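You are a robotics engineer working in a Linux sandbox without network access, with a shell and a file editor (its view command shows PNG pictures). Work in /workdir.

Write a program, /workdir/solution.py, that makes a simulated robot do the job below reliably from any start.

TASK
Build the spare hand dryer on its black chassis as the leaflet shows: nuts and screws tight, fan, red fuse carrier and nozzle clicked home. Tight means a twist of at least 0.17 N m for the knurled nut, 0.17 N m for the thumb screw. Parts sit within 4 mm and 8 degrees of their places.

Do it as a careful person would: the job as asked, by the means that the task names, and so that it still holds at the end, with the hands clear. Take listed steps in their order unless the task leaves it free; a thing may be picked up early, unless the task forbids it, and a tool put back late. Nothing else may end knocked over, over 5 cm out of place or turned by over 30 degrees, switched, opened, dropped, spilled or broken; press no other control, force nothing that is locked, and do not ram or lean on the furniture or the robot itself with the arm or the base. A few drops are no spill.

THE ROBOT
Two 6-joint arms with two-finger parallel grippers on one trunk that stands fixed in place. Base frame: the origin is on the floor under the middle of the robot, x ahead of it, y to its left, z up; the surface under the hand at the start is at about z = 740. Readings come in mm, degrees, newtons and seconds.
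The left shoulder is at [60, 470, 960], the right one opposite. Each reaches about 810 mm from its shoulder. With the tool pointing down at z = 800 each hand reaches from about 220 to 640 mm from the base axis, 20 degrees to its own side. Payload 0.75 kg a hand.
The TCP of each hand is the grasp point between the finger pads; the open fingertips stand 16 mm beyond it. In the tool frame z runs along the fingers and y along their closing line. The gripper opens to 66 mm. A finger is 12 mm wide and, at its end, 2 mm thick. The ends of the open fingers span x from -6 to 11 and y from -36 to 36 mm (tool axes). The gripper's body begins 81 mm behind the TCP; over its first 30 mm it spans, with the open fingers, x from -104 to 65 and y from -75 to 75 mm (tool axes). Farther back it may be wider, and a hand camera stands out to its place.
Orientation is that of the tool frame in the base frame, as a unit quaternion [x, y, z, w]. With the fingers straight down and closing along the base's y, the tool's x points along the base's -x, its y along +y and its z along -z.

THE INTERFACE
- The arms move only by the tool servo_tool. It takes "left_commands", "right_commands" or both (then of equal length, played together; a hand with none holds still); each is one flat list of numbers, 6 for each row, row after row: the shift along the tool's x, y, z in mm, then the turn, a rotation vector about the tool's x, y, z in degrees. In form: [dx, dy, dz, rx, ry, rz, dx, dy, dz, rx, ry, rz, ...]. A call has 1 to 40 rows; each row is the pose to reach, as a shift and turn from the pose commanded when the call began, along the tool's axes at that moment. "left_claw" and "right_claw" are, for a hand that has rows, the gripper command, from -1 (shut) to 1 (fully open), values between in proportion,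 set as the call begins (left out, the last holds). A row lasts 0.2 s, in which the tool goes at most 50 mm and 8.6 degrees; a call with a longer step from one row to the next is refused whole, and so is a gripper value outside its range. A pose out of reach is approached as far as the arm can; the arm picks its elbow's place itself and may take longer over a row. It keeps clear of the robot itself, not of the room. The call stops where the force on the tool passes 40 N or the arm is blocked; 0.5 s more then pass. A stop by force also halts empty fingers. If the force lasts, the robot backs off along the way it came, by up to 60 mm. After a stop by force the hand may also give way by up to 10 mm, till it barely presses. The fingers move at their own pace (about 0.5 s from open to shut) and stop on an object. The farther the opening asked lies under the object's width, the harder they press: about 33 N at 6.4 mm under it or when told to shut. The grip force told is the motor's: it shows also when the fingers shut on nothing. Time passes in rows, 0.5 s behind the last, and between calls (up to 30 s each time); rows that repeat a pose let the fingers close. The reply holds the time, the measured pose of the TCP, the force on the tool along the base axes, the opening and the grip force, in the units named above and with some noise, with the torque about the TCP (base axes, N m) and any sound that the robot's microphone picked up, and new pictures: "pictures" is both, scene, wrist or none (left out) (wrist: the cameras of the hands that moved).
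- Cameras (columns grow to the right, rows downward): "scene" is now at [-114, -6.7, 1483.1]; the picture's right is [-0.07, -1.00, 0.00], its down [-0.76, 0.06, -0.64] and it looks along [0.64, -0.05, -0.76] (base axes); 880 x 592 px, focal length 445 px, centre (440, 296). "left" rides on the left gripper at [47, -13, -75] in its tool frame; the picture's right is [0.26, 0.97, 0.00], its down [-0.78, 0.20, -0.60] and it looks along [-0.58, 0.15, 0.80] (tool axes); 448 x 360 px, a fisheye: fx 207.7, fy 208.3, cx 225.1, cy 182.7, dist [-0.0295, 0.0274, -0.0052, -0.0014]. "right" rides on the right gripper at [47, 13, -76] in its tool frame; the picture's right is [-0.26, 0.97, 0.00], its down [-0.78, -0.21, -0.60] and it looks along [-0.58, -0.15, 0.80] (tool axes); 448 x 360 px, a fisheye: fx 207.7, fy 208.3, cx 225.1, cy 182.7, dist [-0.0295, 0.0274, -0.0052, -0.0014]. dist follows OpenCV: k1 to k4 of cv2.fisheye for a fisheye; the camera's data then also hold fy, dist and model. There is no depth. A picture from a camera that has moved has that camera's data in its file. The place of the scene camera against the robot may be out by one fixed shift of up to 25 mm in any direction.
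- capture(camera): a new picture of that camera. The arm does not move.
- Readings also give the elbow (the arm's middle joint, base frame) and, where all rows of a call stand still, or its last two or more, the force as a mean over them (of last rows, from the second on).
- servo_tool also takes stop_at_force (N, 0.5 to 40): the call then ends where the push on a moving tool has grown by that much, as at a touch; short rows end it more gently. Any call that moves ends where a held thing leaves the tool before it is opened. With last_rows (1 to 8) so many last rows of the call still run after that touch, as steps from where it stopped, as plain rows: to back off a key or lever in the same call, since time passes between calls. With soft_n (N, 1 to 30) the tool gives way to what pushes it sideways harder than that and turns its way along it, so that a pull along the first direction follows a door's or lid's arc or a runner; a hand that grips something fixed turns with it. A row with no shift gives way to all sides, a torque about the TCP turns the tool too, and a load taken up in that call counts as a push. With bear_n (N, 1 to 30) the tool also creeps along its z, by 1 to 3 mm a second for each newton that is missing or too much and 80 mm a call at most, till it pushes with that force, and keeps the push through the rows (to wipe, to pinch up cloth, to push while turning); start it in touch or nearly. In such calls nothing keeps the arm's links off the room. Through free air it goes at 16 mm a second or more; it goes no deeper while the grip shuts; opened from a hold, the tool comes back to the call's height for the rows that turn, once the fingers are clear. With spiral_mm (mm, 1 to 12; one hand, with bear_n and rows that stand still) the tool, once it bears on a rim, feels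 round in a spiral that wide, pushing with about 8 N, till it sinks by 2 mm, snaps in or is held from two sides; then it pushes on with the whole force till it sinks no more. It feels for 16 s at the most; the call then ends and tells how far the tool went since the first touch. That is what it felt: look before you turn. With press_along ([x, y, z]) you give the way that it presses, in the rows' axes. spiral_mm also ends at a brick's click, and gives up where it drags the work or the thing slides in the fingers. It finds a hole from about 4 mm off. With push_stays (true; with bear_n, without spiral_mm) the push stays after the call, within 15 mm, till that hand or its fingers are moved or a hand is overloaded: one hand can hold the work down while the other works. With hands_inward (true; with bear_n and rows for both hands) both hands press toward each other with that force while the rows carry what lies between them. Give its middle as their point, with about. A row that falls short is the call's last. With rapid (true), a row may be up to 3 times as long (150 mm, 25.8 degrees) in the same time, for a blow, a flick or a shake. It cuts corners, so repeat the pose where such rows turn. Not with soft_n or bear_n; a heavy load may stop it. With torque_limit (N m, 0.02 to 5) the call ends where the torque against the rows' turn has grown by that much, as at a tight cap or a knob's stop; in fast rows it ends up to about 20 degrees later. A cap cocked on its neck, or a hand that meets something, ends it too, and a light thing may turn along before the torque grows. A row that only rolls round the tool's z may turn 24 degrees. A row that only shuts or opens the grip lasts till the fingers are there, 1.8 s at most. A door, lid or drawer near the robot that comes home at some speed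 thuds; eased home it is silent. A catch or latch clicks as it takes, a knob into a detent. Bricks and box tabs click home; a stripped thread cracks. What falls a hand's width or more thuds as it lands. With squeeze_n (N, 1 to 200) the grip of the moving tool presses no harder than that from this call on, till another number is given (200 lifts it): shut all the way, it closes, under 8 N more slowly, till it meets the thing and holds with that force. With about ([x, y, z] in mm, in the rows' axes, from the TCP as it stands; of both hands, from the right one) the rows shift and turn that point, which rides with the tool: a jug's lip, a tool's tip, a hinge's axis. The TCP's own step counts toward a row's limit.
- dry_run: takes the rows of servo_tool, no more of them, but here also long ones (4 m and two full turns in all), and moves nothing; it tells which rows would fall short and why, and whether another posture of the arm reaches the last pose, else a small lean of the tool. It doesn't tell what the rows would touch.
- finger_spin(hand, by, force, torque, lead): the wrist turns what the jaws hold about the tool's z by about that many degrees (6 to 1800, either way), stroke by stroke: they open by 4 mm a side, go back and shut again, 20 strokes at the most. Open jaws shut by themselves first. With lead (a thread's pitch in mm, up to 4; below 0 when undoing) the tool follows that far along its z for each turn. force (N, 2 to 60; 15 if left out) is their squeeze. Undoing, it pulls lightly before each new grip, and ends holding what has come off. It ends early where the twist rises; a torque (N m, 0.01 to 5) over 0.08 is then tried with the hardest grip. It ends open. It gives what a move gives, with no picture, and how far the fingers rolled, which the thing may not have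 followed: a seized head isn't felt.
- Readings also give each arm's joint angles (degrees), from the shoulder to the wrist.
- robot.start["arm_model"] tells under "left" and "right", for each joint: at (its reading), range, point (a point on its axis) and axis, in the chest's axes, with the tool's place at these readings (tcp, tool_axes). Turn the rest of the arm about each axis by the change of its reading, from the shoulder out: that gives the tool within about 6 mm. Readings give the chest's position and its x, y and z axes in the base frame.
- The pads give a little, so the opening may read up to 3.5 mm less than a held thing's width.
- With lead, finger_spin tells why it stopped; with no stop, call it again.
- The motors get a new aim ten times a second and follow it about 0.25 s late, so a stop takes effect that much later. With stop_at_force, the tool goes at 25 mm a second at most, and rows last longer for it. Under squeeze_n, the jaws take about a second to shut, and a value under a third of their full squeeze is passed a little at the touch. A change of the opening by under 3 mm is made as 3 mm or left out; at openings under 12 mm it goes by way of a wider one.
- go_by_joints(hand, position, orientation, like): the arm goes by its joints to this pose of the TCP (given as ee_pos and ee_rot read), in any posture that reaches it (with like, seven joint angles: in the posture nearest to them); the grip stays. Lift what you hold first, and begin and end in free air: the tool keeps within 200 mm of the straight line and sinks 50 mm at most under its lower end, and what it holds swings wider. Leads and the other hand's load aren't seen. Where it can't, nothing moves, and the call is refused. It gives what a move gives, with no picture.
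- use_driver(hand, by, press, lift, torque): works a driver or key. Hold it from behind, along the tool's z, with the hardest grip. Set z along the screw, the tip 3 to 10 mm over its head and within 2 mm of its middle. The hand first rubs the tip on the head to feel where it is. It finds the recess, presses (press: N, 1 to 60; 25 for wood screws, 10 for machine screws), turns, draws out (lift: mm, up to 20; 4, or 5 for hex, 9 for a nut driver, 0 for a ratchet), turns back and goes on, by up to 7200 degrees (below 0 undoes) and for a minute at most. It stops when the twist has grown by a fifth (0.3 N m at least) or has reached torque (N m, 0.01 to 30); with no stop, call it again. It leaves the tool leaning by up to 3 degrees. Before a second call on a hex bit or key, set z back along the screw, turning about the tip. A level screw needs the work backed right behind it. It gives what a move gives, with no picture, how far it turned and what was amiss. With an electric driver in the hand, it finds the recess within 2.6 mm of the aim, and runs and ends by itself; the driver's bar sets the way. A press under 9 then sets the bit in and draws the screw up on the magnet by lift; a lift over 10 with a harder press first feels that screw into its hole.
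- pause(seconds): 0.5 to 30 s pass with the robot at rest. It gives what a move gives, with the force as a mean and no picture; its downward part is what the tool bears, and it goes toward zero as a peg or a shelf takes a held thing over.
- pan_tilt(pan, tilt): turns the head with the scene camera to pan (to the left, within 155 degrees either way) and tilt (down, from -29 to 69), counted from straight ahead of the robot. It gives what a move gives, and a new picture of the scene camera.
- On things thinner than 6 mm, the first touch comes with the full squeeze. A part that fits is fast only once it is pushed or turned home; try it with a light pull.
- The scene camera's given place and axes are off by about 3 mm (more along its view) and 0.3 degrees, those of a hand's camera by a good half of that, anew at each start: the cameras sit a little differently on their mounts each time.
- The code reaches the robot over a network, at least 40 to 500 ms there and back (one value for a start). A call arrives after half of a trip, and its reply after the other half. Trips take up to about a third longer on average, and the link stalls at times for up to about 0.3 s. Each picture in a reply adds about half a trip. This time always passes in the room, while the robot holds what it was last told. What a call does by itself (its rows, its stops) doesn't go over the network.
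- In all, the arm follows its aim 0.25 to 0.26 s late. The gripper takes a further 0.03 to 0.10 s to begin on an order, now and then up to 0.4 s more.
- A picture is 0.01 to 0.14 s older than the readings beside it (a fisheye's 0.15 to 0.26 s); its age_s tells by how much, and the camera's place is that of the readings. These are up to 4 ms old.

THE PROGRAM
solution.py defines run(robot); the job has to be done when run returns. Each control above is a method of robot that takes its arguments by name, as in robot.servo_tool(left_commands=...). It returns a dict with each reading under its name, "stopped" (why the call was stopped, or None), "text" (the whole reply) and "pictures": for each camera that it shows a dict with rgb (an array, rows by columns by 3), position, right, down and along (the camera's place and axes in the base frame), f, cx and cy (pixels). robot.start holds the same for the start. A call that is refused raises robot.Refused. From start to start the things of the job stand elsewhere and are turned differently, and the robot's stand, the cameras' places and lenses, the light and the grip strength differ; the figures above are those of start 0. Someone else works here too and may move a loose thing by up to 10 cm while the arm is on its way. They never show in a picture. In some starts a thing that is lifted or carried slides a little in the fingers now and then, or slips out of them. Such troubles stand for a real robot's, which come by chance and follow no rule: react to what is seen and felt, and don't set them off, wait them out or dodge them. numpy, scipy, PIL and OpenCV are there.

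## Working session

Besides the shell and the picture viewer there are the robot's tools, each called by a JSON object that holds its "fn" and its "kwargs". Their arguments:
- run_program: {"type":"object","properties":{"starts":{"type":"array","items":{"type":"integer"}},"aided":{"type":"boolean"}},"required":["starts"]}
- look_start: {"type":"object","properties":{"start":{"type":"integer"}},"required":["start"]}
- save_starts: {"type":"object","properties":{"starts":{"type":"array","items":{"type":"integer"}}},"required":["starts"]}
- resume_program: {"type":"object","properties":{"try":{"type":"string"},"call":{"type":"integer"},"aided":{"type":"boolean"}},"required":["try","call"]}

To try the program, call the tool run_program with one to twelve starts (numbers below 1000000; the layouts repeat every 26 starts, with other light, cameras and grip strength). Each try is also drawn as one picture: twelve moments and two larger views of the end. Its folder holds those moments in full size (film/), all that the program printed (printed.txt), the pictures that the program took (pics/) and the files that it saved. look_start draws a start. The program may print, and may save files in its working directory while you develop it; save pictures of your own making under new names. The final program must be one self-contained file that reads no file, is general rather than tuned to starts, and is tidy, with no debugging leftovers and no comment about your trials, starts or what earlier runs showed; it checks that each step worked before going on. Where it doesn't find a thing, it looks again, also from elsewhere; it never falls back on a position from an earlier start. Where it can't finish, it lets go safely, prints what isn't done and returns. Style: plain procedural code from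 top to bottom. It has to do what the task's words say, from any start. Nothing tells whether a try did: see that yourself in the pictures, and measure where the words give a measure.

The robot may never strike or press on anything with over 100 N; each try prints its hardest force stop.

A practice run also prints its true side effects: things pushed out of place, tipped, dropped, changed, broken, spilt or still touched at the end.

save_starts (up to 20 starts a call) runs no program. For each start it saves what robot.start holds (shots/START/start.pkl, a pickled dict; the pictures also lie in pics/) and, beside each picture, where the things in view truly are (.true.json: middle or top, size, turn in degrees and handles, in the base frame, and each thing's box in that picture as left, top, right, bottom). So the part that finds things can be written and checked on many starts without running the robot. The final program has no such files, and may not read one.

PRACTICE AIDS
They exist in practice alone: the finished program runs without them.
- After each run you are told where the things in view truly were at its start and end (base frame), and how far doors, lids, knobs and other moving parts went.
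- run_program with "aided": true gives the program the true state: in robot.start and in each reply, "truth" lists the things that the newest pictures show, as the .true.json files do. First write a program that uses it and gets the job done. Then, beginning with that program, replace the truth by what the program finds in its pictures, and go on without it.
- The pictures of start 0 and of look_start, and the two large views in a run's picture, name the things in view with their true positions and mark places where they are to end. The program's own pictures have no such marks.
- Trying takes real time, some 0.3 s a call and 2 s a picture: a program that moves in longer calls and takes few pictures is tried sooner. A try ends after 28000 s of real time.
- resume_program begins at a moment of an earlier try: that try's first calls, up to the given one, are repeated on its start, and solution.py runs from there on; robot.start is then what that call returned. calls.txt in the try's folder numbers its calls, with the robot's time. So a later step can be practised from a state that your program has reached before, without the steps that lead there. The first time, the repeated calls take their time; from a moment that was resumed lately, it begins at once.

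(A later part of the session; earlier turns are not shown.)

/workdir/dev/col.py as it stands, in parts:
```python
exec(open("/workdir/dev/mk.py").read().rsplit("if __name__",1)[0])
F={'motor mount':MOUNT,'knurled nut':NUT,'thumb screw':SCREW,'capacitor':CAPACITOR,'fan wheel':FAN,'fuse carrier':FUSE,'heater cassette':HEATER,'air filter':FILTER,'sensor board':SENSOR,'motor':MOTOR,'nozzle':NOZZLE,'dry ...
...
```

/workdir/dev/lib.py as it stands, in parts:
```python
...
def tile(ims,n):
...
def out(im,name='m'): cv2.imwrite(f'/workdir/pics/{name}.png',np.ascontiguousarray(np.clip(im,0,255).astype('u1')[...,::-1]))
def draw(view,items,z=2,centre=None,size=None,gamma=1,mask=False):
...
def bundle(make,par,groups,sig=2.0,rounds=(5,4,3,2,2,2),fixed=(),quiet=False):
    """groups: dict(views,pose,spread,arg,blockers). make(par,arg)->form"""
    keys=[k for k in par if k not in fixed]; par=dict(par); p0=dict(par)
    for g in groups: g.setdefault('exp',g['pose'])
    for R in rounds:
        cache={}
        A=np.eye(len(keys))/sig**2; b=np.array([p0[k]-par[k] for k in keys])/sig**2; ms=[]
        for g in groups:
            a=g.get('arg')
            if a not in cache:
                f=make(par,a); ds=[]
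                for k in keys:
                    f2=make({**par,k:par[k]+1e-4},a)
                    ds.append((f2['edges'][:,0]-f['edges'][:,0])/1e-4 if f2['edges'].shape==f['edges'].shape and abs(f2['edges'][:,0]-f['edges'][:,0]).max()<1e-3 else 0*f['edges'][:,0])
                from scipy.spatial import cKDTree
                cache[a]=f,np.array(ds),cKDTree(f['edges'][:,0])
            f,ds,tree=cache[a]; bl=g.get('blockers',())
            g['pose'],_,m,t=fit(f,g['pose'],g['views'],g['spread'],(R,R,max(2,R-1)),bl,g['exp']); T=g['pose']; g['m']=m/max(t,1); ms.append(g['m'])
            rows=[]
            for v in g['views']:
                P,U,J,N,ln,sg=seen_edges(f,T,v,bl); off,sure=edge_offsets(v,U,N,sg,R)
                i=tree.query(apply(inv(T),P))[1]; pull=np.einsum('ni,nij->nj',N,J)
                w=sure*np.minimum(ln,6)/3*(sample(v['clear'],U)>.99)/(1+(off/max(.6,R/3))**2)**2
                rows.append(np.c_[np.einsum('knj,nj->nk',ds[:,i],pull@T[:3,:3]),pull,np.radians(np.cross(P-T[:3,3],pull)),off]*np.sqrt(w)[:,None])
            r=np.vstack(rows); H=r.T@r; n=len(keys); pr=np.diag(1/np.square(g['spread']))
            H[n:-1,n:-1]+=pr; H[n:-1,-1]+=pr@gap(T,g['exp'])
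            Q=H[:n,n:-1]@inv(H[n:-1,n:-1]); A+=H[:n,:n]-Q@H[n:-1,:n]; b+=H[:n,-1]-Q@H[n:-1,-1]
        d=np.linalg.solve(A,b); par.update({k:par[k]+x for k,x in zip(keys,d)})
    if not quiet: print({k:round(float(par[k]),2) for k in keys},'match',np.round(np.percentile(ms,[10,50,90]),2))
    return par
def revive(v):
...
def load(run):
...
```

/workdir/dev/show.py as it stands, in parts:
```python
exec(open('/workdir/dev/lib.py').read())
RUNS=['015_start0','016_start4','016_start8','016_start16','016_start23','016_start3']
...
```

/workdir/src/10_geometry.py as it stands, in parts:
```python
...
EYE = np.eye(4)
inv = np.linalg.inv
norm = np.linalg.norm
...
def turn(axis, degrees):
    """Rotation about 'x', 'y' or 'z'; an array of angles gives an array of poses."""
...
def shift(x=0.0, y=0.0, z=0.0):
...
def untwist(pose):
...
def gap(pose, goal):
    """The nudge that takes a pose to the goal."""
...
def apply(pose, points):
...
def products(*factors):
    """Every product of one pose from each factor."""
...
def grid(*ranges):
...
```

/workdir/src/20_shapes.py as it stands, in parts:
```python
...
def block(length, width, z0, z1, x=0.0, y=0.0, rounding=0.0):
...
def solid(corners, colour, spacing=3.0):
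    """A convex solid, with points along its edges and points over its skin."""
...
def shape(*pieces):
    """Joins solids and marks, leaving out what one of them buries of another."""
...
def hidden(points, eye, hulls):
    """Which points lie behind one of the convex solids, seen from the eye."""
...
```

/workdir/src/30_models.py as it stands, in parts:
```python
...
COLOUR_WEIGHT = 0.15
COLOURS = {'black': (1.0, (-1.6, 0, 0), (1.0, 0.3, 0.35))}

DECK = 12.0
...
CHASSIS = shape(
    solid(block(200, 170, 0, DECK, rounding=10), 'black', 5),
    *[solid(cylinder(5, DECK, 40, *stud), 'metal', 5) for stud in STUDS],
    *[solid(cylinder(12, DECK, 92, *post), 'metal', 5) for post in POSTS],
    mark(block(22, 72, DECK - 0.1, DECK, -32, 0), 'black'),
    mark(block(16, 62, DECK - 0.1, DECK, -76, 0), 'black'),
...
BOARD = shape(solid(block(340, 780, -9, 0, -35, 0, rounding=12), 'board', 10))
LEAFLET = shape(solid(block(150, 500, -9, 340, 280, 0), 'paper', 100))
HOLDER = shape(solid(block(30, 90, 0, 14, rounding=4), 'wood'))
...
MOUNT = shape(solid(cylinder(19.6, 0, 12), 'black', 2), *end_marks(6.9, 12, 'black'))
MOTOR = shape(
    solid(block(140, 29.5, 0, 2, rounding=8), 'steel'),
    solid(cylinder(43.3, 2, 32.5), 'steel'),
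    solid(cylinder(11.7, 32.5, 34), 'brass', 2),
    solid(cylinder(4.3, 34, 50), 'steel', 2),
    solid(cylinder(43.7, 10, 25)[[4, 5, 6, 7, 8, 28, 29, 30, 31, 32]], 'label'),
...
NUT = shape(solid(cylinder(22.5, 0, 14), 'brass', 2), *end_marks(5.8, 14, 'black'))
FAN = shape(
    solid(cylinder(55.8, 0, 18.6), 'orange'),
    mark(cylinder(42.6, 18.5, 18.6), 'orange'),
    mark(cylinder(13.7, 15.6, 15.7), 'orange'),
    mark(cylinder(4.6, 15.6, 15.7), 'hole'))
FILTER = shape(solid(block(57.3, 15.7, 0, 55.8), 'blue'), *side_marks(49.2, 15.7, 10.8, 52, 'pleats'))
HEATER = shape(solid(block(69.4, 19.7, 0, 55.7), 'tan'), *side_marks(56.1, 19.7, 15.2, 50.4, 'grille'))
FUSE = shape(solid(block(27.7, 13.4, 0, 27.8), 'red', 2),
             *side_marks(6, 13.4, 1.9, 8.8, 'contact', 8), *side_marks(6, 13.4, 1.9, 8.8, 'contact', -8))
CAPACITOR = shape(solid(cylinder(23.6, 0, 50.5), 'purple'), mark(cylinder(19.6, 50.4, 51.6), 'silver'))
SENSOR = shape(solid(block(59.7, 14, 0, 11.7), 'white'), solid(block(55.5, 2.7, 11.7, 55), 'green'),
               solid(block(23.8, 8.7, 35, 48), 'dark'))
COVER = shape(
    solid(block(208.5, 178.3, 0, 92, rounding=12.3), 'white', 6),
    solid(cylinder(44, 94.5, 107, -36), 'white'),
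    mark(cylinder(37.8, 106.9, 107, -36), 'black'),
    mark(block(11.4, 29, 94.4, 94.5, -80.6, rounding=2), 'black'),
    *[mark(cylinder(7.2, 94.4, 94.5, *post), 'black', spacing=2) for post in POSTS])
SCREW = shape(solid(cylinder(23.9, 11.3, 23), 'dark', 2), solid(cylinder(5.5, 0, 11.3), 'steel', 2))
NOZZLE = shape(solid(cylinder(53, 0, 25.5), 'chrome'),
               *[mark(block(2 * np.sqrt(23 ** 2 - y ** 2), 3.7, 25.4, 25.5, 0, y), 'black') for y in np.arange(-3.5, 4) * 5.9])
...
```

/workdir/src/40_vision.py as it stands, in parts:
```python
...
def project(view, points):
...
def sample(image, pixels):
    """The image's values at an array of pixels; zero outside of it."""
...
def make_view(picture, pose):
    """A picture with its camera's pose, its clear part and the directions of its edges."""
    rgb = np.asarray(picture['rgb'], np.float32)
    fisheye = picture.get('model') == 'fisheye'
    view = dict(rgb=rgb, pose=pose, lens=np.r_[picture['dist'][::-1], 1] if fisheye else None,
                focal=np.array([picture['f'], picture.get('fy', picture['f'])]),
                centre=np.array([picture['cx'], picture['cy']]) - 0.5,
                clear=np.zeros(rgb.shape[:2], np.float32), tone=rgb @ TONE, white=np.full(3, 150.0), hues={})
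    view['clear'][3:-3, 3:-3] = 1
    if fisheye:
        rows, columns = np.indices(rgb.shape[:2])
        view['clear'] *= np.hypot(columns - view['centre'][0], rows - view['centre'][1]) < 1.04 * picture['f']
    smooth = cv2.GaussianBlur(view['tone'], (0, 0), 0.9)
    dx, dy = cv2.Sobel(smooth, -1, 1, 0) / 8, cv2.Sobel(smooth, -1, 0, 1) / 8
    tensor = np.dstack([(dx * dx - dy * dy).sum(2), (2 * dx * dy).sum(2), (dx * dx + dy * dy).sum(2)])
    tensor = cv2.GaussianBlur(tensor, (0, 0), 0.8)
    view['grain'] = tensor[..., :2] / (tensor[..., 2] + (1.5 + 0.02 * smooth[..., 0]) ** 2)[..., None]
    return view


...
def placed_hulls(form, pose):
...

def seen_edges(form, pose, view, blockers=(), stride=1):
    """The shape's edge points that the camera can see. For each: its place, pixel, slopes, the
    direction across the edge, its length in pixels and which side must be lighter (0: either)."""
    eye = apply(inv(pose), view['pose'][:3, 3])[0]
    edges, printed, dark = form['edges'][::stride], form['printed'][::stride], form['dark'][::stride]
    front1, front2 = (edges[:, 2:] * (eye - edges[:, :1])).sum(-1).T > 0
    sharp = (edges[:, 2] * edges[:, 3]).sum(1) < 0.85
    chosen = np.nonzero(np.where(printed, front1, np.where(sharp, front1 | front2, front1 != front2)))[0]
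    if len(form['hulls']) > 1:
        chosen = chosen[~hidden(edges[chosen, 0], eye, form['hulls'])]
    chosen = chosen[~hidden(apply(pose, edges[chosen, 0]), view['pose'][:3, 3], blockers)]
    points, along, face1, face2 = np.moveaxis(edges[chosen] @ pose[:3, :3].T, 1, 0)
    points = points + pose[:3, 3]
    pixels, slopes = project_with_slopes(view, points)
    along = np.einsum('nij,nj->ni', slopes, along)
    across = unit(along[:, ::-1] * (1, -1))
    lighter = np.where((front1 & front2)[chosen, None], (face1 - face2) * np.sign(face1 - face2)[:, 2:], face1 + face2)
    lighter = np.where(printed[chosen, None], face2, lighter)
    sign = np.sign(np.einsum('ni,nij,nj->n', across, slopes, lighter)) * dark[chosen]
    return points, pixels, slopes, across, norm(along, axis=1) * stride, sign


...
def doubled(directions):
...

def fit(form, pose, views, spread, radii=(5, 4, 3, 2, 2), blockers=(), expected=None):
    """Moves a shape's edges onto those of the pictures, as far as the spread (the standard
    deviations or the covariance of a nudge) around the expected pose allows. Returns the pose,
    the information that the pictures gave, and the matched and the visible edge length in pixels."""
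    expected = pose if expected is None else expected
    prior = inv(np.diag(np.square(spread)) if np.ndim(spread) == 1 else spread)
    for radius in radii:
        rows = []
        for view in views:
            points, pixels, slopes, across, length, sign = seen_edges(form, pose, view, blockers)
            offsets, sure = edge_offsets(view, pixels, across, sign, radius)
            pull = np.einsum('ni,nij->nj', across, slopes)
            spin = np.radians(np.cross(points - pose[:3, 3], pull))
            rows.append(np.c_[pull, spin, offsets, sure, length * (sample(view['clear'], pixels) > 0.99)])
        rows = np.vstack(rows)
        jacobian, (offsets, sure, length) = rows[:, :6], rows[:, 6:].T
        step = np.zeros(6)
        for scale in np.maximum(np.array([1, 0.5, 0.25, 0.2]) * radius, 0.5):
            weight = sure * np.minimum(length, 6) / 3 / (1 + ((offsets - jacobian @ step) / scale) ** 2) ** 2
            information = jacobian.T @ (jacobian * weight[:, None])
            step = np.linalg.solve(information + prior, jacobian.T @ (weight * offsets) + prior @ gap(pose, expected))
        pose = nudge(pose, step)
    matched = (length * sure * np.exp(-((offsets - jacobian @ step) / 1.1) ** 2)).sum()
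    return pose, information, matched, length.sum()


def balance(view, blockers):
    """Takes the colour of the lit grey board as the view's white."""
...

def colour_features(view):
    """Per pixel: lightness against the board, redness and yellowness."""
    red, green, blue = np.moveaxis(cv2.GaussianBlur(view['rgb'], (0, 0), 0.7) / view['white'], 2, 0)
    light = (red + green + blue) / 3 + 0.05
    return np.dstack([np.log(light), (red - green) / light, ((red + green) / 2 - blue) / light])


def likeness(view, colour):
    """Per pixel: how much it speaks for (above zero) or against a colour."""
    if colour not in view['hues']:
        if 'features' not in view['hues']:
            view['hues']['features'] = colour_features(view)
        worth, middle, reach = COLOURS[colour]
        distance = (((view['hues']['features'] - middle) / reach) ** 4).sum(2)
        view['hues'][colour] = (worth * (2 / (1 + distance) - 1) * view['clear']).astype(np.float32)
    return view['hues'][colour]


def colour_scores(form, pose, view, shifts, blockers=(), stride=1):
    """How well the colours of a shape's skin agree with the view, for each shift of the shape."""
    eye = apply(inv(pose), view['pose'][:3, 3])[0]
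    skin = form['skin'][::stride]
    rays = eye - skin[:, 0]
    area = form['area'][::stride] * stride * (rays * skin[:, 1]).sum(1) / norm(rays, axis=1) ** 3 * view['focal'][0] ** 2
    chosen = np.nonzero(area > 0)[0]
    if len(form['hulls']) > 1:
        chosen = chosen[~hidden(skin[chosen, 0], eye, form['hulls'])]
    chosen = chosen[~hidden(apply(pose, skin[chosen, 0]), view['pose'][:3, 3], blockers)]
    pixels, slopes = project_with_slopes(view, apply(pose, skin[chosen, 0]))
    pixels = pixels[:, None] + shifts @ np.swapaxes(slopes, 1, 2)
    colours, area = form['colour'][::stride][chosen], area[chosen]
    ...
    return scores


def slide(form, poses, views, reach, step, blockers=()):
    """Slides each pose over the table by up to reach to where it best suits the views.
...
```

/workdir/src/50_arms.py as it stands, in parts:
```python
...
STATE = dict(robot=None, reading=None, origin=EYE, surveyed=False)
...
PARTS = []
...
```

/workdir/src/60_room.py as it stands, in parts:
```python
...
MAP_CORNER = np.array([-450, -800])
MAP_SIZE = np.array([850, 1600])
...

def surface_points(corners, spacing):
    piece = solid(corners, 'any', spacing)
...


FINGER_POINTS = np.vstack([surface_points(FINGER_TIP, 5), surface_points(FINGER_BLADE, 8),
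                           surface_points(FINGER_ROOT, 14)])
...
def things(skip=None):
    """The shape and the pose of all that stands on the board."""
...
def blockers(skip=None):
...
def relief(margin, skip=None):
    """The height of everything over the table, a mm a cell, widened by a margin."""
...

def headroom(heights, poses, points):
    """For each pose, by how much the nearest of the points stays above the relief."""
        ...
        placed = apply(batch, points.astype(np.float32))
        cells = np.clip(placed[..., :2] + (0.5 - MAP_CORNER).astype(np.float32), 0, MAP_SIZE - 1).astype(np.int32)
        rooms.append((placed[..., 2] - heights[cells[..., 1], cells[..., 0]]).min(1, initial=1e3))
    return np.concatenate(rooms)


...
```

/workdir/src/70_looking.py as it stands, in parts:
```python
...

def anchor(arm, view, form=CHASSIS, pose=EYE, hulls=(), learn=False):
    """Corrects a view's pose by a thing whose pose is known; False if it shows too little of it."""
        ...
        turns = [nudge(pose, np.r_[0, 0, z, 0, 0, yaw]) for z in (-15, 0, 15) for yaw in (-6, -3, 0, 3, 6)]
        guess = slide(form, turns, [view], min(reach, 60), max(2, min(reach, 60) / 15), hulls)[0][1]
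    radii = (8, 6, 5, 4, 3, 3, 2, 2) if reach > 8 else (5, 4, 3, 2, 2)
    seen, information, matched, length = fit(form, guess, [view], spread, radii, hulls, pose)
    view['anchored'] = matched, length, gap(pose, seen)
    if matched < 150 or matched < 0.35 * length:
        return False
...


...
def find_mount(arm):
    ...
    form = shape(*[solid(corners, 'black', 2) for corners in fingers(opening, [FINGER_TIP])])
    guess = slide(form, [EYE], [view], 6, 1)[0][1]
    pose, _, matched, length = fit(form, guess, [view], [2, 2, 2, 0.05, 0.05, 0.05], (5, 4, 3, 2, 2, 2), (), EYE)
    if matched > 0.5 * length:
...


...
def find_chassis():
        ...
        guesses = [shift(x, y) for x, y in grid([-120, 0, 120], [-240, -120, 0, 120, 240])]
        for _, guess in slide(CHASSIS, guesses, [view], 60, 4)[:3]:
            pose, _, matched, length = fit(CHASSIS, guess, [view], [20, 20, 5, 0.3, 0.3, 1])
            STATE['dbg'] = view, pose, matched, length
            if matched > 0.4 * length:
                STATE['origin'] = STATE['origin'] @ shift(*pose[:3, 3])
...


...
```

View /workdir/pics/m.png

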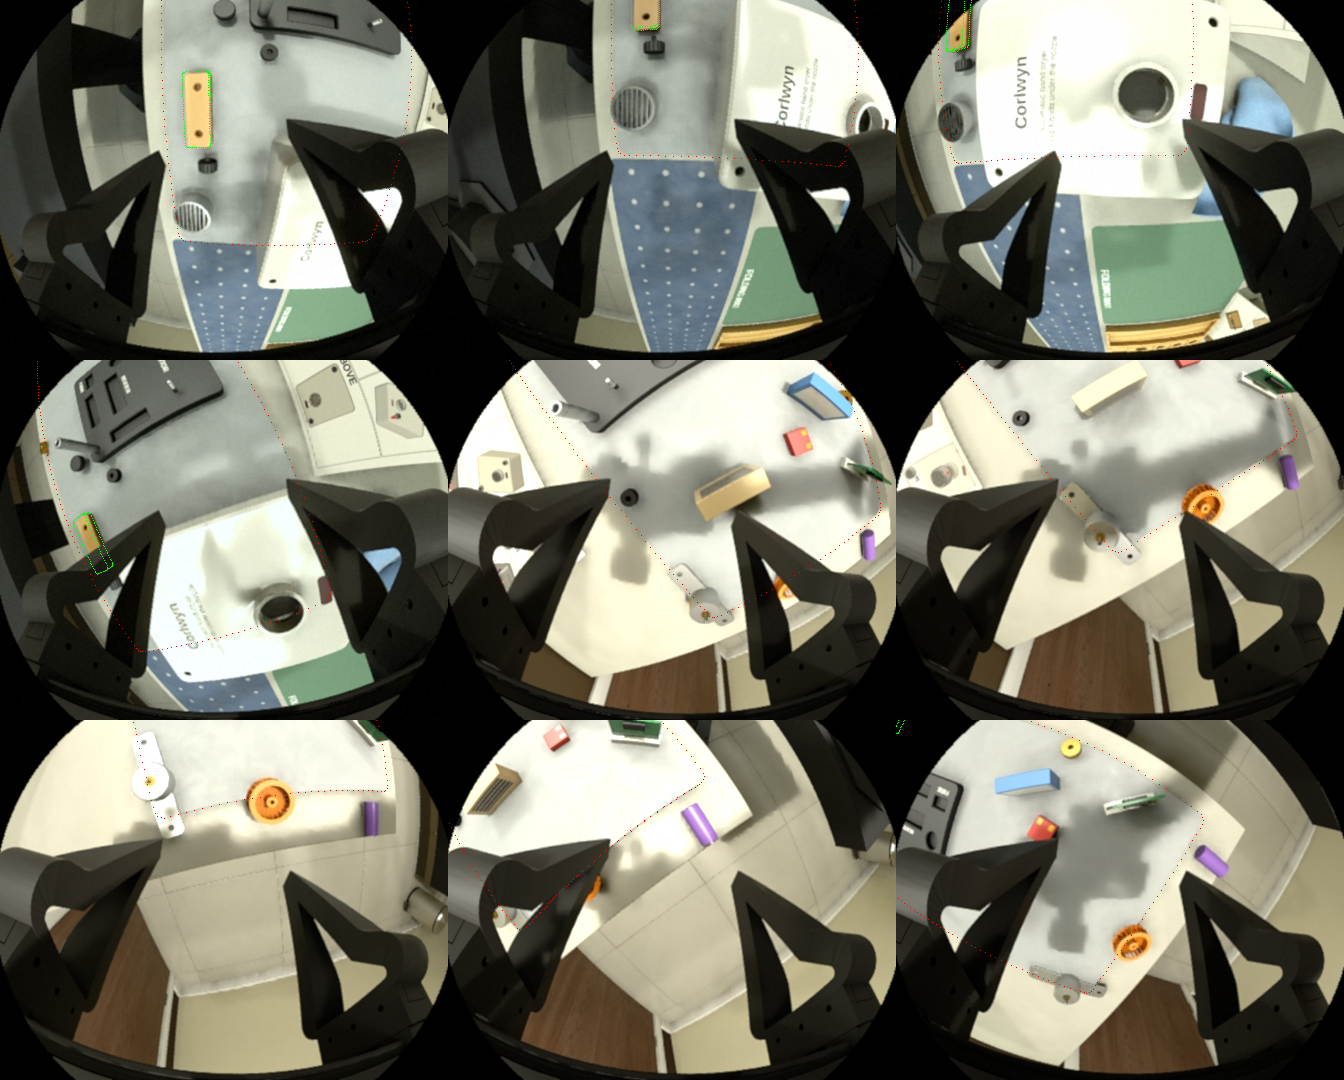

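```bash
cd /workdir; python3 - <<'E'
import re
s=open('src/30_models.py').read()
s=s.replace("""COLOURS = {'black': (1.0, (-1.6, 0, 0), (1.0, 0.3, 0.35))}
""","""# For each colour: its worth, and the middle and the reach of its lightness, hue and saturation.
ANY = 1e3
COLOURS = {
    'black': (1.0, (-1.8, 0, 0), (1.25, ANY, 0.4)), 'dark': (1.0, (-1.8, 0, 0), (1.3, ANY, 0.4)),
    'brass': (1.0, (0, 72, 0.95), (ANY, 12, 0.6)), 'orange': (1.0, (0, 52, 1.05), (ANY, 14, 0.7)),
    'red': (1.0, (0, 30, 1.1), (ANY, 12, 0.87)), 'tan': (1.0, (-0.3, 67, 0.35), (0.9, 18, 0.18)),
    'purple': (1.0, (0, -52, 0.5), (ANY, 28, 0.36)), 'blue': (1.0, (0, -120, 0.6), (ANY, 24, 0.43)),
    'green': (1.0, (0, 158, 0.8), (ANY, 30, 0.65)), 'wood': (1.0, (-0.3, 60, 0.6), (0.9, 14, 0.33)),
    'label': (3.0, (0, 75, 0.9), (ANY, 14, 0.55)), 'contact': (3.0, (0, 68, 0.7), (ANY, 20, 0.55)),
    'silver': (2.0, (0, 0, 0), (ANY, ANY, 0.22)), 'grille': (0.5, (-1.2, 0, 0.15), (0.65, ANY, 0.25)),
    'pleats': (0.5, (-0.3, 0, 0), (0.6, ANY, 0.2)), 'white': (0.1, (0.4, 0, 0), (0.28, ANY, 0.2))}
""")
s=s.replace("LEAFLET = shape(solid(block(150, 500, -9, 340, 280, 0), 'paper', 100))","BACKDROP = shape(solid(block(150, 440, -9, 340, 275, 10), 'paper', 100), solid(block(200, 600, -9, 100, 250, -480), 'cloth', 100))")
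s=s.replace("'metal'","'steel'")
open('src/30_models.py','w').write(s)
s=open('src/60_room.py').read().replace('LEAFLET','BACKDROP'); open('src/60_room.py','w').write(s)
s=open('src/40_vision.py').read()
s=s.replace("hues={})","hues={},\n                blockers=[])")
s=s.replace("def seen_edges(form, pose, view, blockers=(), stride=1):","def seen_edges(form, pose, view, stride=1):")
s=s.replace("view['pose'][:3, 3], blockers)]\n    points","view['pose'][:3, 3], view['blockers'])]\n    points")
s=s.replace("radii=(5, 4, 3, 2, 2), blockers=(), expected=None","radii=(5, 4, 3, 2, 2), expected=None").replace("seen_edges(form, pose, view, blockers)","seen_edges(form, pose, view)")
s=s.replace("def colour_scores(form, pose, view, shifts, blockers=(), stride=1):","def colour_scores(form, pose, view, shifts, stride=1):")
s=s.replace("view['pose'][:3, 3], blockers)]\n    pixels","view['pose'][:3, 3], view['blockers'])]\n    pixels")
a=s.index('def slide(')
s=s[:a]+'''def suits(form, pose, views, shifts=np.zeros((1, 3))):
    """How well a shape's edges and colours suit the views, for each shift, and how many pixels of edge show."""
    scores, shown = np.zeros(len(shifts)), 0.0
    edge_stride, skin_stride = len(form['edges']) // 500 * 2 + 1, len(form['skin']) // 250 + 1
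    for view in views:
        _, pixels, slopes, across, length, _ = seen_edges(form, pose, view, edge_stride)
        shown += length @ sample(view['clear'], pixels)
        pixels = pixels[:, None] + shifts @ np.swapaxes(slopes, 1, 2)
        aligned = np.einsum('nkc,nc->nk', sample(view['grain'], pixels), doubled(across))
        scores += length @ ((aligned - 0.3) * sample(view['clear'], pixels))
        scores += COLOUR_WEIGHT * colour_scores(form, pose, view, shifts, skin_stride if len(shifts) > 1 else 1)
    return scores, shown


def slide(form, poses, views, reach, step):
    """Slides each pose over the table by up to reach to where it best suits the views.
    Returns the poses so found, the best first."""
    shifts = grid(*[np.arange(-reach, reach + 0.01, step)] * 2, [0])
    scores = np.array([suits(form, pose, views, shifts)[0] for pose in poses])
    return [shift(*shifts[scores[k].argmax()]) @ poses[k] for k in np.argsort(-scores.max(1))]
'''
a=s.index('def colour_features'); b=s.index('def colour_scores')
s=s[:a]+'''def colour_features(view):
    """Per pixel: lightness against the board, hue and saturation."""
    red, green, blue = np.moveaxis(cv2.GaussianBlur(view['rgb'], (0, 0), 0.7) / view['white'].astype(np.float32), 2, 0)
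    light = (red + green + blue) / 3 + 0.05
    redness, yellowness = (red - green) / light, ((red + green) / 2 - blue) / light
    hue = (np.degrees(np.arctan2(yellowness, redness)) + 160) % 360 - 160
    return np.dstack([np.log(light), hue, np.hypot(redness, yellowness)])


def likeness(view, colour):
    """Per pixel: how much it speaks for (above zero) or against a colour, or for a busy pattern."""
    if colour not in view['hues']:
        if 'features' not in view['hues']:
            view['hues']['features'] = colour_features(view)
        if colour == 'busy':
            likely = 2 * norm(view['grain'], axis=2) - 1
        else:
            worth, middle, reach = COLOURS[colour]
            distance = np.square(np.square((view['hues']['features'] - np.float32(middle)) / np.float32(reach)))
            likely = worth * (2 / (1 + distance @ np.ones(3, np.float32)) - 1)
        view['hues'][colour] = (likely * view['clear']).astype(np.float32)
    return view['hues'][colour]


'''+s[b:]
open('src/40_vision.py','w').write(s)
s=open('src/70_looking.py').read()
s=s.replace("pose=EYE, hulls=(), learn","pose=EYE, learn").replace(", hulls)[0][1]",")[0]").replace("radii, hulls, pose","radii, pose").replace("6, 1)[0][1]","6, 1)[0]").replace("2, 2, 2), (), EYE","2, 2, 2), EYE")
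s=s.replace("for _, guess in slide","for guess in slide").replace("            STATE['dbg'] = view, pose, matched, length\n","").replace("    view['anchored'] = matched, length, gap(pose, seen)\n","")
open('src/70_looking.py','w').write(s)
s=open('dev/lib.py').read().replace("g['spread'],(R,R,max(2,R-1)),bl,","g['spread'],(R,R,max(2,R-1)),").replace("seen_edges(f,T,v,bl)","seen_edges(f,T,v)"); open('dev/lib.py','w').write(s)
s=open('dev/mk.py').read().replace("s[0][1]","s[0]"); open('dev/mk.py','w').write(s)
E
cat > src/55_kinds.py <<'E'


# ---------------------------------------------------------------- the kinds of parts

PAD = np.array([4.0, 0.0, 12.0])
ROUND, HALVES = turn('z', np.arange(0, 360, 15)), turn('z', [0, 180])
UPRIGHT, FLAT, ON_END, UPSIDE_DOWN = EYE, turn('x', 90), turn('y', 90), turn('x', 180)
ACROSS = {'y': EYE, 'x': turn('z', 90), 'z': turn('x', 90)}


def surface_points(corners, spacing):
    piece = solid(corners, 'any', spacing)
    sharp = (piece['edges'][:, 2] * piece['edges'][:, 3]).sum(1) < 0.85
    return np.vstack([corners, piece['edges'][sharp, 0], piece['skin'][:, 0]])


def make_kind(name, form, alike, rests, clue, holds, squeeze=20, count=1):
    """alike: the moves that leave the part looking the same. rests: the ways it can lie.
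    clue: a colour that gives it away, at what height, and the radius of that patch.
    holds: where the pads take it, across which of its axes, and its width there."""
    low, high = form['corners'].min(0), form['corners'].max(0)
    radius = norm(form['corners'] - (low + high) / 2, axis=1).max()
    lies = []
    for lie in products(turn('z', np.arange(0, 360, 15 if radius < 60 else 7.5)), rests):
        if not lies or abs((np.array(lies)[:, None] @ alike - lie)[..., :3, :3]).max((2, 3)).min() > 0.08:
            lies.append(lie)
    pitches = products(turn('y', np.arange(0, 360, 10)), HALVES, shift(*-PAD))
    return dict(name=name, form=form, alike=alike, round=len(alike) >= len(ROUND), middle=(low + high) / 2,
                radius=radius, lies=np.array(lies), clue=clue, squeeze=squeeze, count=count,
                points=np.vstack([surface_points(corners, 3 + radius / 8) for corners in form['solids']]),
                grips=products(np.array([shift(*point) @ ACROSS[axis] for point, axis, _ in holds]), pitches),
                widths=np.repeat([width for _, _, width in holds], len(pitches)))


def either_way_up(height):
    return products(ROUND, [EYE, shift(z=height) @ UPSIDE_DOWN])


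BOX_RESTS = [UPRIGHT, FLAT, ON_END, UPSIDE_DOWN]
KINDS = {kind['name']: kind for kind in [
    make_kind('cover', COVER, EYE[None], [UPRIGHT], ('white', 94, 60), [((-36, 0, 100), 'x', 44)], 200),
    make_kind('fuse carrier', FUSE, HALVES, BOX_RESTS, ('red', 10, 8),
              [((0, 0, 21), 'y', 14), ((0, 0, 19), 'x', 28), ((0, 0, 14), 'z', 28)]),
    make_kind('capacitor', CAPACITOR, ROUND, [UPRIGHT, ON_END, UPSIDE_DOWN], ('purple', 15, 8),
              [((0, 0, 40), 'y', 24), ((0, 0, 26), 'y', 24)]),
    make_kind('air filter', FILTER, HALVES, BOX_RESTS, ('blue', 30, 12),
              [((0, 0, 42), 'y', 16), ((0, 0, 28), 'x', 58), ((0, 0, 28), 'z', 56)]),
    make_kind('sensor board', SENSOR, HALVES, [UPRIGHT, turn('x', 94)], ('green', 20, 12),
              [((0, 0, 42), 'y', 9), ((0, 0, 22), 'x', 56)]),
    make_kind('fan wheel', FAN, ROUND, [UPRIGHT, ON_END, UPSIDE_DOWN], ('orange', 12, 20), [((0, 0, 6), 'y', 56)]),
    make_kind('screw holder', HOLDER, HALVES, [UPRIGHT], ('wood', 14, 13), [((0, 0, 7), 'x', 30)]),
    make_kind('heater cassette', HEATER, HALVES, BOX_RESTS, ('tan', 30, 14),
              [((0, 0, 42), 'y', 20), ((0, 0, 28), 'z', 56)]),
    make_kind('motor', MOTOR, EYE[None], [UPRIGHT], ('brass', 33, 4), [((0, 0, 17), 'x', 44), ((0, 0, 17), 'y', 44)], 200),
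    make_kind('knurled nut', NUT, either_way_up(14), [UPRIGHT, ON_END], ('brass', 8, 9), [((0, 0, 7.5), 'y', 23)], count=2),
    make_kind('nozzle', NOZZLE, HALVES, [UPRIGHT], ('busy', 25, 20), [((0, 0, 13), 'x', 54), ((0, 0, 13), 'y', 54)]),
    make_kind('thumb screw', SCREW, ROUND, [UPRIGHT, ON_END, UPSIDE_DOWN], ('dark', 13, 9), [((0, 0, 17), 'y', 24)], count=2),
    make_kind('motor mount', MOUNT, either_way_up(12), [UPRIGHT, ON_END], ('dark', 5, 8), [((0, 0, 6.5), 'y', 20)], 12, 2)]}
E
cat > src/75_finding.py <<'E'


# ---------------------------------------------------------------- finding the parts

SEARCH_X, SEARCH_Y = np.arange(-236, 181, 3), np.arange(-400, 456, 3)


def middle_of(kind, pose):
    return apply(pose, kind['middle'])[0]


def focus(views, spot, radius, skip=None):
    """The views that show a spot, each with the things that may hide some of what lies there."""
    cloud = spot + grid(*[np.linspace(-radius, radius, 5)] * 3)
    cloud[:, 2] = np.maximum(cloud[:, 2], 1)
    hulls, shown = blockers(skip), []
    for view in views:
        eye = view['pose'][:3, 3]
        view = dict(view, blockers=[hull for hull in hulls if hidden(cloud, eye, [hull]).any()])
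        share = (sample(view['clear'], project(view, cloud)) * ~hidden(cloud, eye, view['blockers'])).mean()
        if share > 0.15:
            shown.append((share * view['focal'][0] / norm(eye - spot), view))
    return [view for _, view in sorted(shown, key=lambda entry: -entry[0])]


def clues(kind, views, skip=None):
    """The spots where most views show the kind's telling colour and no known thing lies, the likeliest first."""
    colour, height, radius = kind['clue']
    points = grid(SEARCH_X, SEARCH_Y, [height]).reshape(len(SEARCH_X), len(SEARCH_Y), 3)
    tall = [hull for form, pose in things(skip) if form is COVER for hull in placed_hulls(form, pose)]
    total, weights = np.zeros(points.shape[:2]), np.full(points.shape[:2], 0.3)
    for view in views:
        pixels, eye = project(view, points), view['pose'][:3, 3]
        weight = (view['focal'][0] / norm(points - eye, axis=2)) ** 2
        weight *= ~hidden(points.reshape(-1, 3), eye, tall).reshape(weight.shape)
        total += weight * sample(likeness(view, colour), pixels)
        weights += weight * sample(view['clear'], pixels)
    likely = cv2.GaussianBlur((total - 0.3) / weights, (0, 0), radius / 5)
    free = height_at(relief(1, skip), points) < 1
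    peaks = np.nonzero(free & (likely >= cv2.dilate(likely * free - ~free, np.ones((7, 7)))))
    return points[peaks][np.argsort(-likely[peaks])]


def resting_poses(kind, spot, heights):
    """The ways a part may lie at a spot: flat, or leaning where the ground falls away. Also how much the ground varies."""
    ring = grid(*[np.linspace(-1, 1, 9)] * 2, [0]) * (min(kind['radius'], 32) + 3)
    ground = np.minimum(height_at(heights, spot + ring), DECK + 2)
    lies = kind['lies']
    if np.ptp(ground) > 3 and kind['radius'] < 60:
        downhill = np.degrees(np.arctan2(*(-(ground - ground.mean()) @ ring)[1::-1]))
        lies = products(turn('z', downhill), turn('y', [0, 17, 34]), turn('z', -downhill), lies)
    poses = shift(*spot[:2]) @ lies @ shift(*-kind['middle'])
    lowest = apply(poses, kind['form']['corners'])[..., 2].min(1)
    rises = -headroom(np.minimum(heights, DECK + 2), poses, kind['points'])
    level = np.nonzero((abs(lies[:, 2, :3]).max(1) > 0.99) & (rises + lowest > np.median(ground) + 3))[0]
    poses = np.vstack([shift(z=rises) @ poses, shift(z=np.median(ground) - lowest[level]) @ poses[level]])
    return poses, np.ptp(ground)


def tidy(kind, pose):
    """A round part's pose spun so that its y axis is level."""
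    if kind['round']:
        return pose @ turn('z', np.degrees(np.arctan2(pose[2, 1], pose[2, 0])))
    return pose


def examine(kind, spot, views, reach, skip=None):
    """The pose in which a part of this kind best suits the views around a spot, and how well."""
    views = focus(views, spot, reach + kind['radius'], skip)[:4]
    if not views:
        return -1, None
    poses, uneven = resting_poses(kind, spot, relief(0, skip))
    spread = [5, 5, 4, 10, 10, 10] if uneven > 3 else [5, 5, 1, 1, 1, 10]
    found = []
    for seed in slide(kind['form'], poses, views, reach, reach / 6)[:6]:
        pose = fit(kind['form'], seed, views, spread, (7, 5, 4, 3, 2, 2))[0]
        found.append((*suits(kind['form'], pose, views), pose))
    score, shown, pose = max(found, key=lambda entry: entry[0][0])
    return score[0] / (shown + 60), tidy(kind, pose)
E
python3 - <<'E'
s=open('/workdir/src/60_room.py').read()
a=s.index('def surface_points'); b=s.index('FINGER_POINTS =')
s=s[:a]+s[b:]
s=s.replace('''def headroom(heights, poses, points):''','''def height_at(heights, points):
    cells = np.clip(points[..., :2] + (0.5 - MAP_CORNER).astype(np.float32), 0, MAP_SIZE - 1).astype(np.int32)
    return heights[cells[..., 1], cells[..., 0]]


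def headroom(heights, poses, points):''')
s=s.replace('''        cells = np.clip(placed[..., :2] + (0.5 - MAP_CORNER).astype(np.float32), 0, MAP_SIZE - 1).astype(np.int32)
        rooms.append((placed[..., 2] - heights[cells[..., 1], cells[..., 0]]).min(1, initial=1e3))''','''        rooms.append((placed[..., 2] - height_at(heights, placed)).min(1, initial=1e3))''')
open('/workdir/src/60_room.py','w').write(s)
E
cat > dev/t1.py <<'E'
exec(open('/workdir/dev/lib.py').read())
TRUE=pickle.load(open('/workdir/dev/true.pkl','rb'))
print({k:len(v['lies']) for k,v in KINDS.items()})
for r in sys.argv[1:]:
    L=load(r); PARTS.clear(); STATE['surveyed']=True
    vs=[revive(v) for v in L['views'] if v['tag'] in('survey','scene','cal')]
    v=vs[0]; seen=fit(CHASSIS,EYE,[v],[5,5,5,.3,.3,.3])[0]; v['pose']=inv(seen)@v['pose']
    for v in vs: balance(v,blockers())
    print(r)
    for name,kind in KINDS.items():
        t0=time.time(); tr=[T for n,T,_ in TRUE[r] if name in n and (name!='motor' or n=='motor')] or [shift(-160,-183)]
        res=[]
        for c in clues(kind,vs)[:4+2*(kind['count']>1)]:
            q,T=examine(kind,c,vs,6+kind['radius']/3)
            if T is None: continue
            d=[norm(middle_of(kind,T)-middle_of(kind,t)) for t in tr]; t=tr[np.argmin(d)]
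            res.append((q,T,min(d),norm(untwist(inv(t@kind['alike'])@T)[:,3:],axis=1).min()))
        print('%-16s'%name,'%.1fs'%(time.time()-t0),' '.join('[%.2f %s]'%(q,'%.1f %.0f'%(d,a) if d<25 else '-') for q,T,d,a in res))
        for q,T,d,a in sorted(res,key=lambda e:-e[0])[:kind['count']]: PARTS.append(dict(kind=kind,pose=T))
E
python3 dev/t1.py 015_start0 016_start4 > /tmp/a.txt & python3 dev/t1.py 016_start8 016_start16 016_start23 > /tmp/b.txt; wait; cat /tmp/a.txt /tmp/b.txt
```

```text
{'cover': 48, 'fuse carrier': 72, 'capacitor': 26, 'air filter': 72, 'sensor board': 36, 'fan wheel': 26, 'screw holder': 12, 'heater cassette': 72, 'motor': 48, 'knurled nut': 13, 'nozzle': 12, 'thumb screw': 26, 'motor mount': 13}
015_start0
cover            3.9s [0.43 1.5 0] [-0.22 -] [-0.14 -] [-0.53 -]
fuse carrier     5.0s [0.54 1.3 2] [-0.25 -] [-0.42 -] [-0.40 -]
capacitor        3.5s [0.87 1.2 1] [-0.20 -] [-0.23 -] [-0.21 -]
air filter       9.8s [-0.04 -] [0.01 -] [-0.04 -] [0.78 1.7 1]
sensor board     6.5s [0.67 0.9 4] [-0.01 -] [-0.31 -] [-0.12 -]
fan wheel        3.3s [0.98 0.4 7] [-0.06 -] [0.33 -] [-0.01 -]
screw holder     2.9s [0.94 2.9 1] [-0.28 -] [-0.51 -] [-0.28 -]
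heater cassette  6.8s [0.69 3.9 173] [0.52 1.3 3] [-0.05 -] [-0.38 -]
motor            5.0s [0.27 0.8 0] [-0.15 -] [-0.17 -] [0.27 0.8 0]
knurled nut      3.9s [0.61 2.4 2] [0.48 2.3 4] [0.18 -] [0.19 -] [0.14 -] [0.26 -]
nozzle           3.4s [0.33 0.6 1] [0.28 -] [0.21 -] [-0.11 -]
thumb screw      4.9s [0.34 -] [0.10 -] [0.54 2.0 9] [0.28 -] [0.12 -] [0.37 -]
motor mount      3.3s [0.63 0.7 6] [0.53 2.8 6] [0.20 -] [0.31 -] [0.38 -] [0.08 -]
016_start4
cover            4.5s [0.39 3.4 3] [-0.26 -] [-0.57 -] [-0.45 -]
fuse carrier     4.3s [0.64 1.8 1] [-0.29 -] [-0.35 -] [-0.36 -]
capacitor        3.0s [0.85 2.2 1] [-0.14 -] [-0.13 -] [-0.23 -]
air filter       5.1s [-0.04 -] [0.95 0.8 1] [0.88 1.0 1] [-0.17 -]
sensor board     3.9s [0.37 0.4 0] [-0.36 -] [-0.23 -] [-0.23 -]
fan wheel        3.1s [0.83 0.2 6] [-0.15 -] [-0.13 -] [0.15 -]
screw holder     3.2s [1.03 2.9 1] [1.03 2.8 1] [-0.28 -] [-0.20 -]
heater cassette  8.1s [0.52 0.6 1] [-0.13 -] [-0.26 -] [-0.10 -]
motor            4.8s [0.27 2.0 180] [-0.12 -] [-0.14 -] [-0.09 -]
knurled nut      3.6s [0.57 5.2 47] [0.39 1.7 5] [0.08 -] [0.04 -] [0.19 -] [0.15 -]
nozzle           3.6s [0.24 5.7 2] [0.04 -] [-0.11 -] [0.23 -]
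thumb screw      4.5s [0.33 1.6 90] [0.21 -] [0.23 -] [0.45 3.2 8] [0.36 -] [0.31 -]
motor mount      3.4s [0.55 3.3 3] [0.43 -] [0.53 3.9 3] [0.44 -] [0.24 -] [0.20 -]
{'cover': 48, 'fuse carrier': 72, 'capacitor': 26, 'air filter': 72, 'sensor board': 36, 'fan wheel': 26, 'screw holder': 12, 'heater cassette': 72, 'motor': 48, 'knurled nut': 13, 'nozzle': 12, 'thumb screw': 26, 'motor mount': 13}
016_start8
cover            4.3s [-0.12 -] [0.55 0.2 1] [-0.37 -] [-0.54 -]
fuse carrier     5.5s [0.64 4.2 1] [-0.27 -] [-0.34 -] [-0.35 -]
capacitor        4.5s [0.84 2.9 1] [-0.19 -] [-0.22 -] [-0.38 -]
air filter       7.1s [0.80 1.7 1] [0.74 1.0 1] [0.10 -] [0.07 -]
sensor board     4.9s [0.48 0.5 0] [0.48 0.5 0] [-0.30 -] [-0.33 -]
fan wheel        3.4s [0.96 0.3 1] [-0.23 -] [0.37 -] [-0.29 -]
screw holder     3.2s [0.79 2.9 1] [-0.28 -] [-0.12 -] [-0.11 -]
heater cassette  5.4s [0.82 0.5 179] [0.86 0.7 1] [-0.17 -] [-0.23 -]
motor            5.2s [0.35 1.5 1] [0.03 -] [0.01 -] [0.03 -]
knurled nut      2.5s [0.59 1.5 3] [0.38 0.2 1] [0.06 -] [-0.05 -] [-0.03 -] [-0.15 -]
nozzle           4.0s [0.30 4.6 0] [0.14 -] [0.04 -] [0.34 -]
thumb screw      5.6s [0.55 2.4 7] [0.29 -] [0.16 -] [0.36 -] [0.36 -] [0.44 -]
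motor mount      2.9s [0.63 0.8 5] [0.46 0.6 44] [0.25 -] [0.18 -] [0.13 -] [0.27 -]
016_start16
cover            4.0s [0.48 0.4 1] [-0.12 -] [-0.43 -] [-0.43 -]
fuse carrier     4.1s [0.57 2.1 1] [-0.26 -] [-0.14 -] [-0.19 -]
capacitor        3.0s [0.87 0.5 6] [-0.11 -] [-0.12 -] [-0.15 -]
air filter       9.8s [0.07 -] [0.79 2.6 1] [0.10 -] [0.05 21.6 170]
sensor board     6.2s [0.36 2.5 1] [-0.22 -] [-0.29 -] [-0.17 -]
fan wheel        4.0s [1.07 2.2 5] [0.21 -] [0.04 -] [-0.10 -]
screw holder     2.9s [0.95 2.8 0] [-0.20 -] [-0.15 -] [-0.06 -]
heater cassette  9.5s [0.63 0.9 3] [0.65 1.0 1] [0.03 -] [-0.23 -]
motor            5.6s [0.29 0.5 0] [-0.21 -] [-0.02 -] [-0.06 -]
knurled nut      3.7s [0.56 1.1 2] [0.44 2.5 4] [0.03 -] [-0.01 -] [-0.01 -] [0.28 -]
nozzle           3.2s [0.27 2.3 1] [-0.02 -] [0.02 -] [-0.12 -]
thumb screw      3.6s [0.60 2.9 3] [0.30 -] [0.05 -] [0.04 -] [0.52 -] [-0.03 -]
motor mount      2.4s [0.44 2.8 5] [0.50 2.6 6] [0.30 -] [0.01 -] [0.35 -] [0.24 -]
016_start23
cover            3.6s [0.40 0.6 0] [-0.18 -] [-0.18 -] [-0.43 -]
fuse carrier     3.1s [0.67 2.3 4] [-0.27 -] [-0.37 -] [-0.40 -]
capacitor        2.4s [0.66 2.8 5] [-0.25 -] [-0.19 -] [-0.08 -]
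air filter       5.2s [0.91 0.8 0] [0.91 1.1 1] [-0.08 -] [-0.10 -]
sensor board     5.1s [0.31 1.4 1] [-0.01 -] [-0.21 -] [-0.31 -]
fan wheel        2.1s [0.80 0.9 7] [-0.20 -] [-0.20 -] [-0.19 -]
screw holder     2.1s [0.94 3.9 1] [-0.35 -] [-0.64 -] [-0.74 -]
heater cassette  7.6s [0.42 0.9 1] [0.42 0.8 1] [-0.03 -] [-0.17 -]
motor            3.5s [0.21 0.9 1] [-0.12 -] [-0.15 -] [-0.18 -]
knurled nut      2.6s [0.50 1.5 7] [0.56 3.0 77] [0.08 -] [0.06 -] [0.08 -] [0.03 -]
nozzle           2.3s [0.33 1.6 1] [0.34 -] [-0.06 -] [-0.20 -]
thumb screw      3.0s [0.39 2.6 6] [0.30 1.8 2] [0.22 -] [0.16 -] [-0.01 -] [0.32 -]
motor mount      2.4s [0.59 3.8 7] [0.35 -] [0.49 3.2 4] [0.09 -] [0.36 -] [0.26 -]
```

```bash
cd /workdir; cat > dev/t2.py <<'E'
exec(open('/workdir/dev/lib.py').read())
TRUE=pickle.load(open('/workdir/dev/true.pkl','rb'))
def kn(n): return [k for k in KINDS if k in n and (k!='motor' or n=='motor')][0]
def parts(v,kind,T):
    f=kind['form']; global COLOUR_WEIGHT
    _,_,m,l=fit(f,T,v,[.01]*6,(2,)); w=COLOUR_WEIGHT; COLOUR_WEIGHT=0; g,sh=suits(f,T,v); COLOUR_WEIGHT=w
    return m/(l+30),g[0]/(sh+30),(suits(f,T,v)[0][0]-g[0])/(sh+30)
ims=[]
for r in sys.argv[1:]:
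    L=load(r); STATE['surveyed']=True
    vs=[revive(v) for v in L['views'] if v['tag'] in('survey','scene','cal')]
    v=vs[0]; seen=fit(CHASSIS,EYE,[v],[5,5,5,.3,.3,.3])[0]; v['pose']=inv(seen)@v['pose']
    for v in vs: balance(v,blockers())
    for name in ['nozzle','thumb screw','motor mount']:
        kind=KINDS[name]; PARTS[:]=[dict(kind=KINDS[kn(n)],pose=T) for n,T,_ in TRUE[r] if n!=name]+[dict(kind=KINDS['screw holder'],pose=shift(-160,-183))]
        tr=[T for n,T,_ in TRUE[r] if n==name]; print(name,end=' ')
        for c in clues(kind,vs)[:5]:
            q,T=examine(kind,c,vs,6+kind['radius']/3)
            if T is None: continue
            d=min(norm(middle_of(kind,T)-middle_of(kind,t)) for t in tr); fv=focus(vs,c,20)[:4]
            print('*' if d<8 else '',np.array(parts(fv,kind,T)),end=' ')
            if d>8 and q>.25: ims.append(draw(fv[0],[(kind['form'],T)],2.5,middle_of(kind,T),(170,170),.8))
        print()
out(tile(ims,8))
E
python3 dev/t2.py 015_start0 016_start4 016_start8 016_start23
```

```text
nozzle * [0.73 0.33 0.  ]  [ 0.36  0.28 -0.01]  [ 0.2   0.01 -0.11]  [ 0.34  0.31 -0.01]  [ 0.21  0.   -0.11] 
thumb screw  [0.36 0.21 0.12] * [0.78 0.5  0.07]  [0.45 0.14 0.22]  [0.42 0.05 0.07]  [0.42 0.19 0.22] 
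motor mount * [0.75 0.48 0.2 ] * [0.56 0.43 0.14]  [0.47 0.28 0.01]  [0.28 0.01 0.12]  [0.42 0.23 0.21] 
nozzle * [0.67 0.22 0.01]  [ 0.16 -0.02 -0.02]  [ 0.12 -0.12  0.02]  [ 0.24  0.2  -0.02]  [ 0.36  0.33 -0.01] 
thumb screw * [0.39 0.14 0.2 ]  [0.35 0.24 0.1 ] * [0.72 0.42 0.06]  [0.53 0.19 0.13]  [0.46 0.17 0.15] 
motor mount * [0.58 0.43 0.17]  [0.58 0.3  0.19] * [0.64 0.46 0.11]  [0.44 0.13 0.26]  [0.49 0.23 0.04] 
nozzle * [0.63 0.25 0.  ]  [0.13 0.   0.03]  [ 0.22  0.17 -0.03]  [ 0.22  0.04 -0.01]  [ 0.44  0.4  -0.  ] 
thumb screw * [0.73 0.46 0.06]  [0.36 0.11 0.28]  [0.5  0.23 0.24]  [ 0.27 -0.02  0.07]  [0.41 0.08 0.19] 
motor mount * [0.73 0.47 0.19] * [0.65 0.33 0.17]  [0.41 0.17 0.05]  [ 0.34  0.2  -0.  ]  [0.48 0.18 0.18] 
nozzle * [ 0.53  0.35 -0.02]  [ 0.43  0.36 -0.01]  [ 0.16  0.02 -0.03]  [ 0.12 -0.2  -0.02]  [ 0.42  0.28 -0.  ] 
thumb screw * [0.49 0.22 0.16] * [0.62 0.36 0.09]  [0.45 0.16 0.21]  [0.33 0.1  0.1 ]  [0.39 0.3  0.09] 
motor mount * [0.68 0.49 0.16] * [0.52 0.39 0.14]  [0.37 0.22 0.07]  [0.46 0.33 0.06]  [0.42 0.24 0.07] 
```

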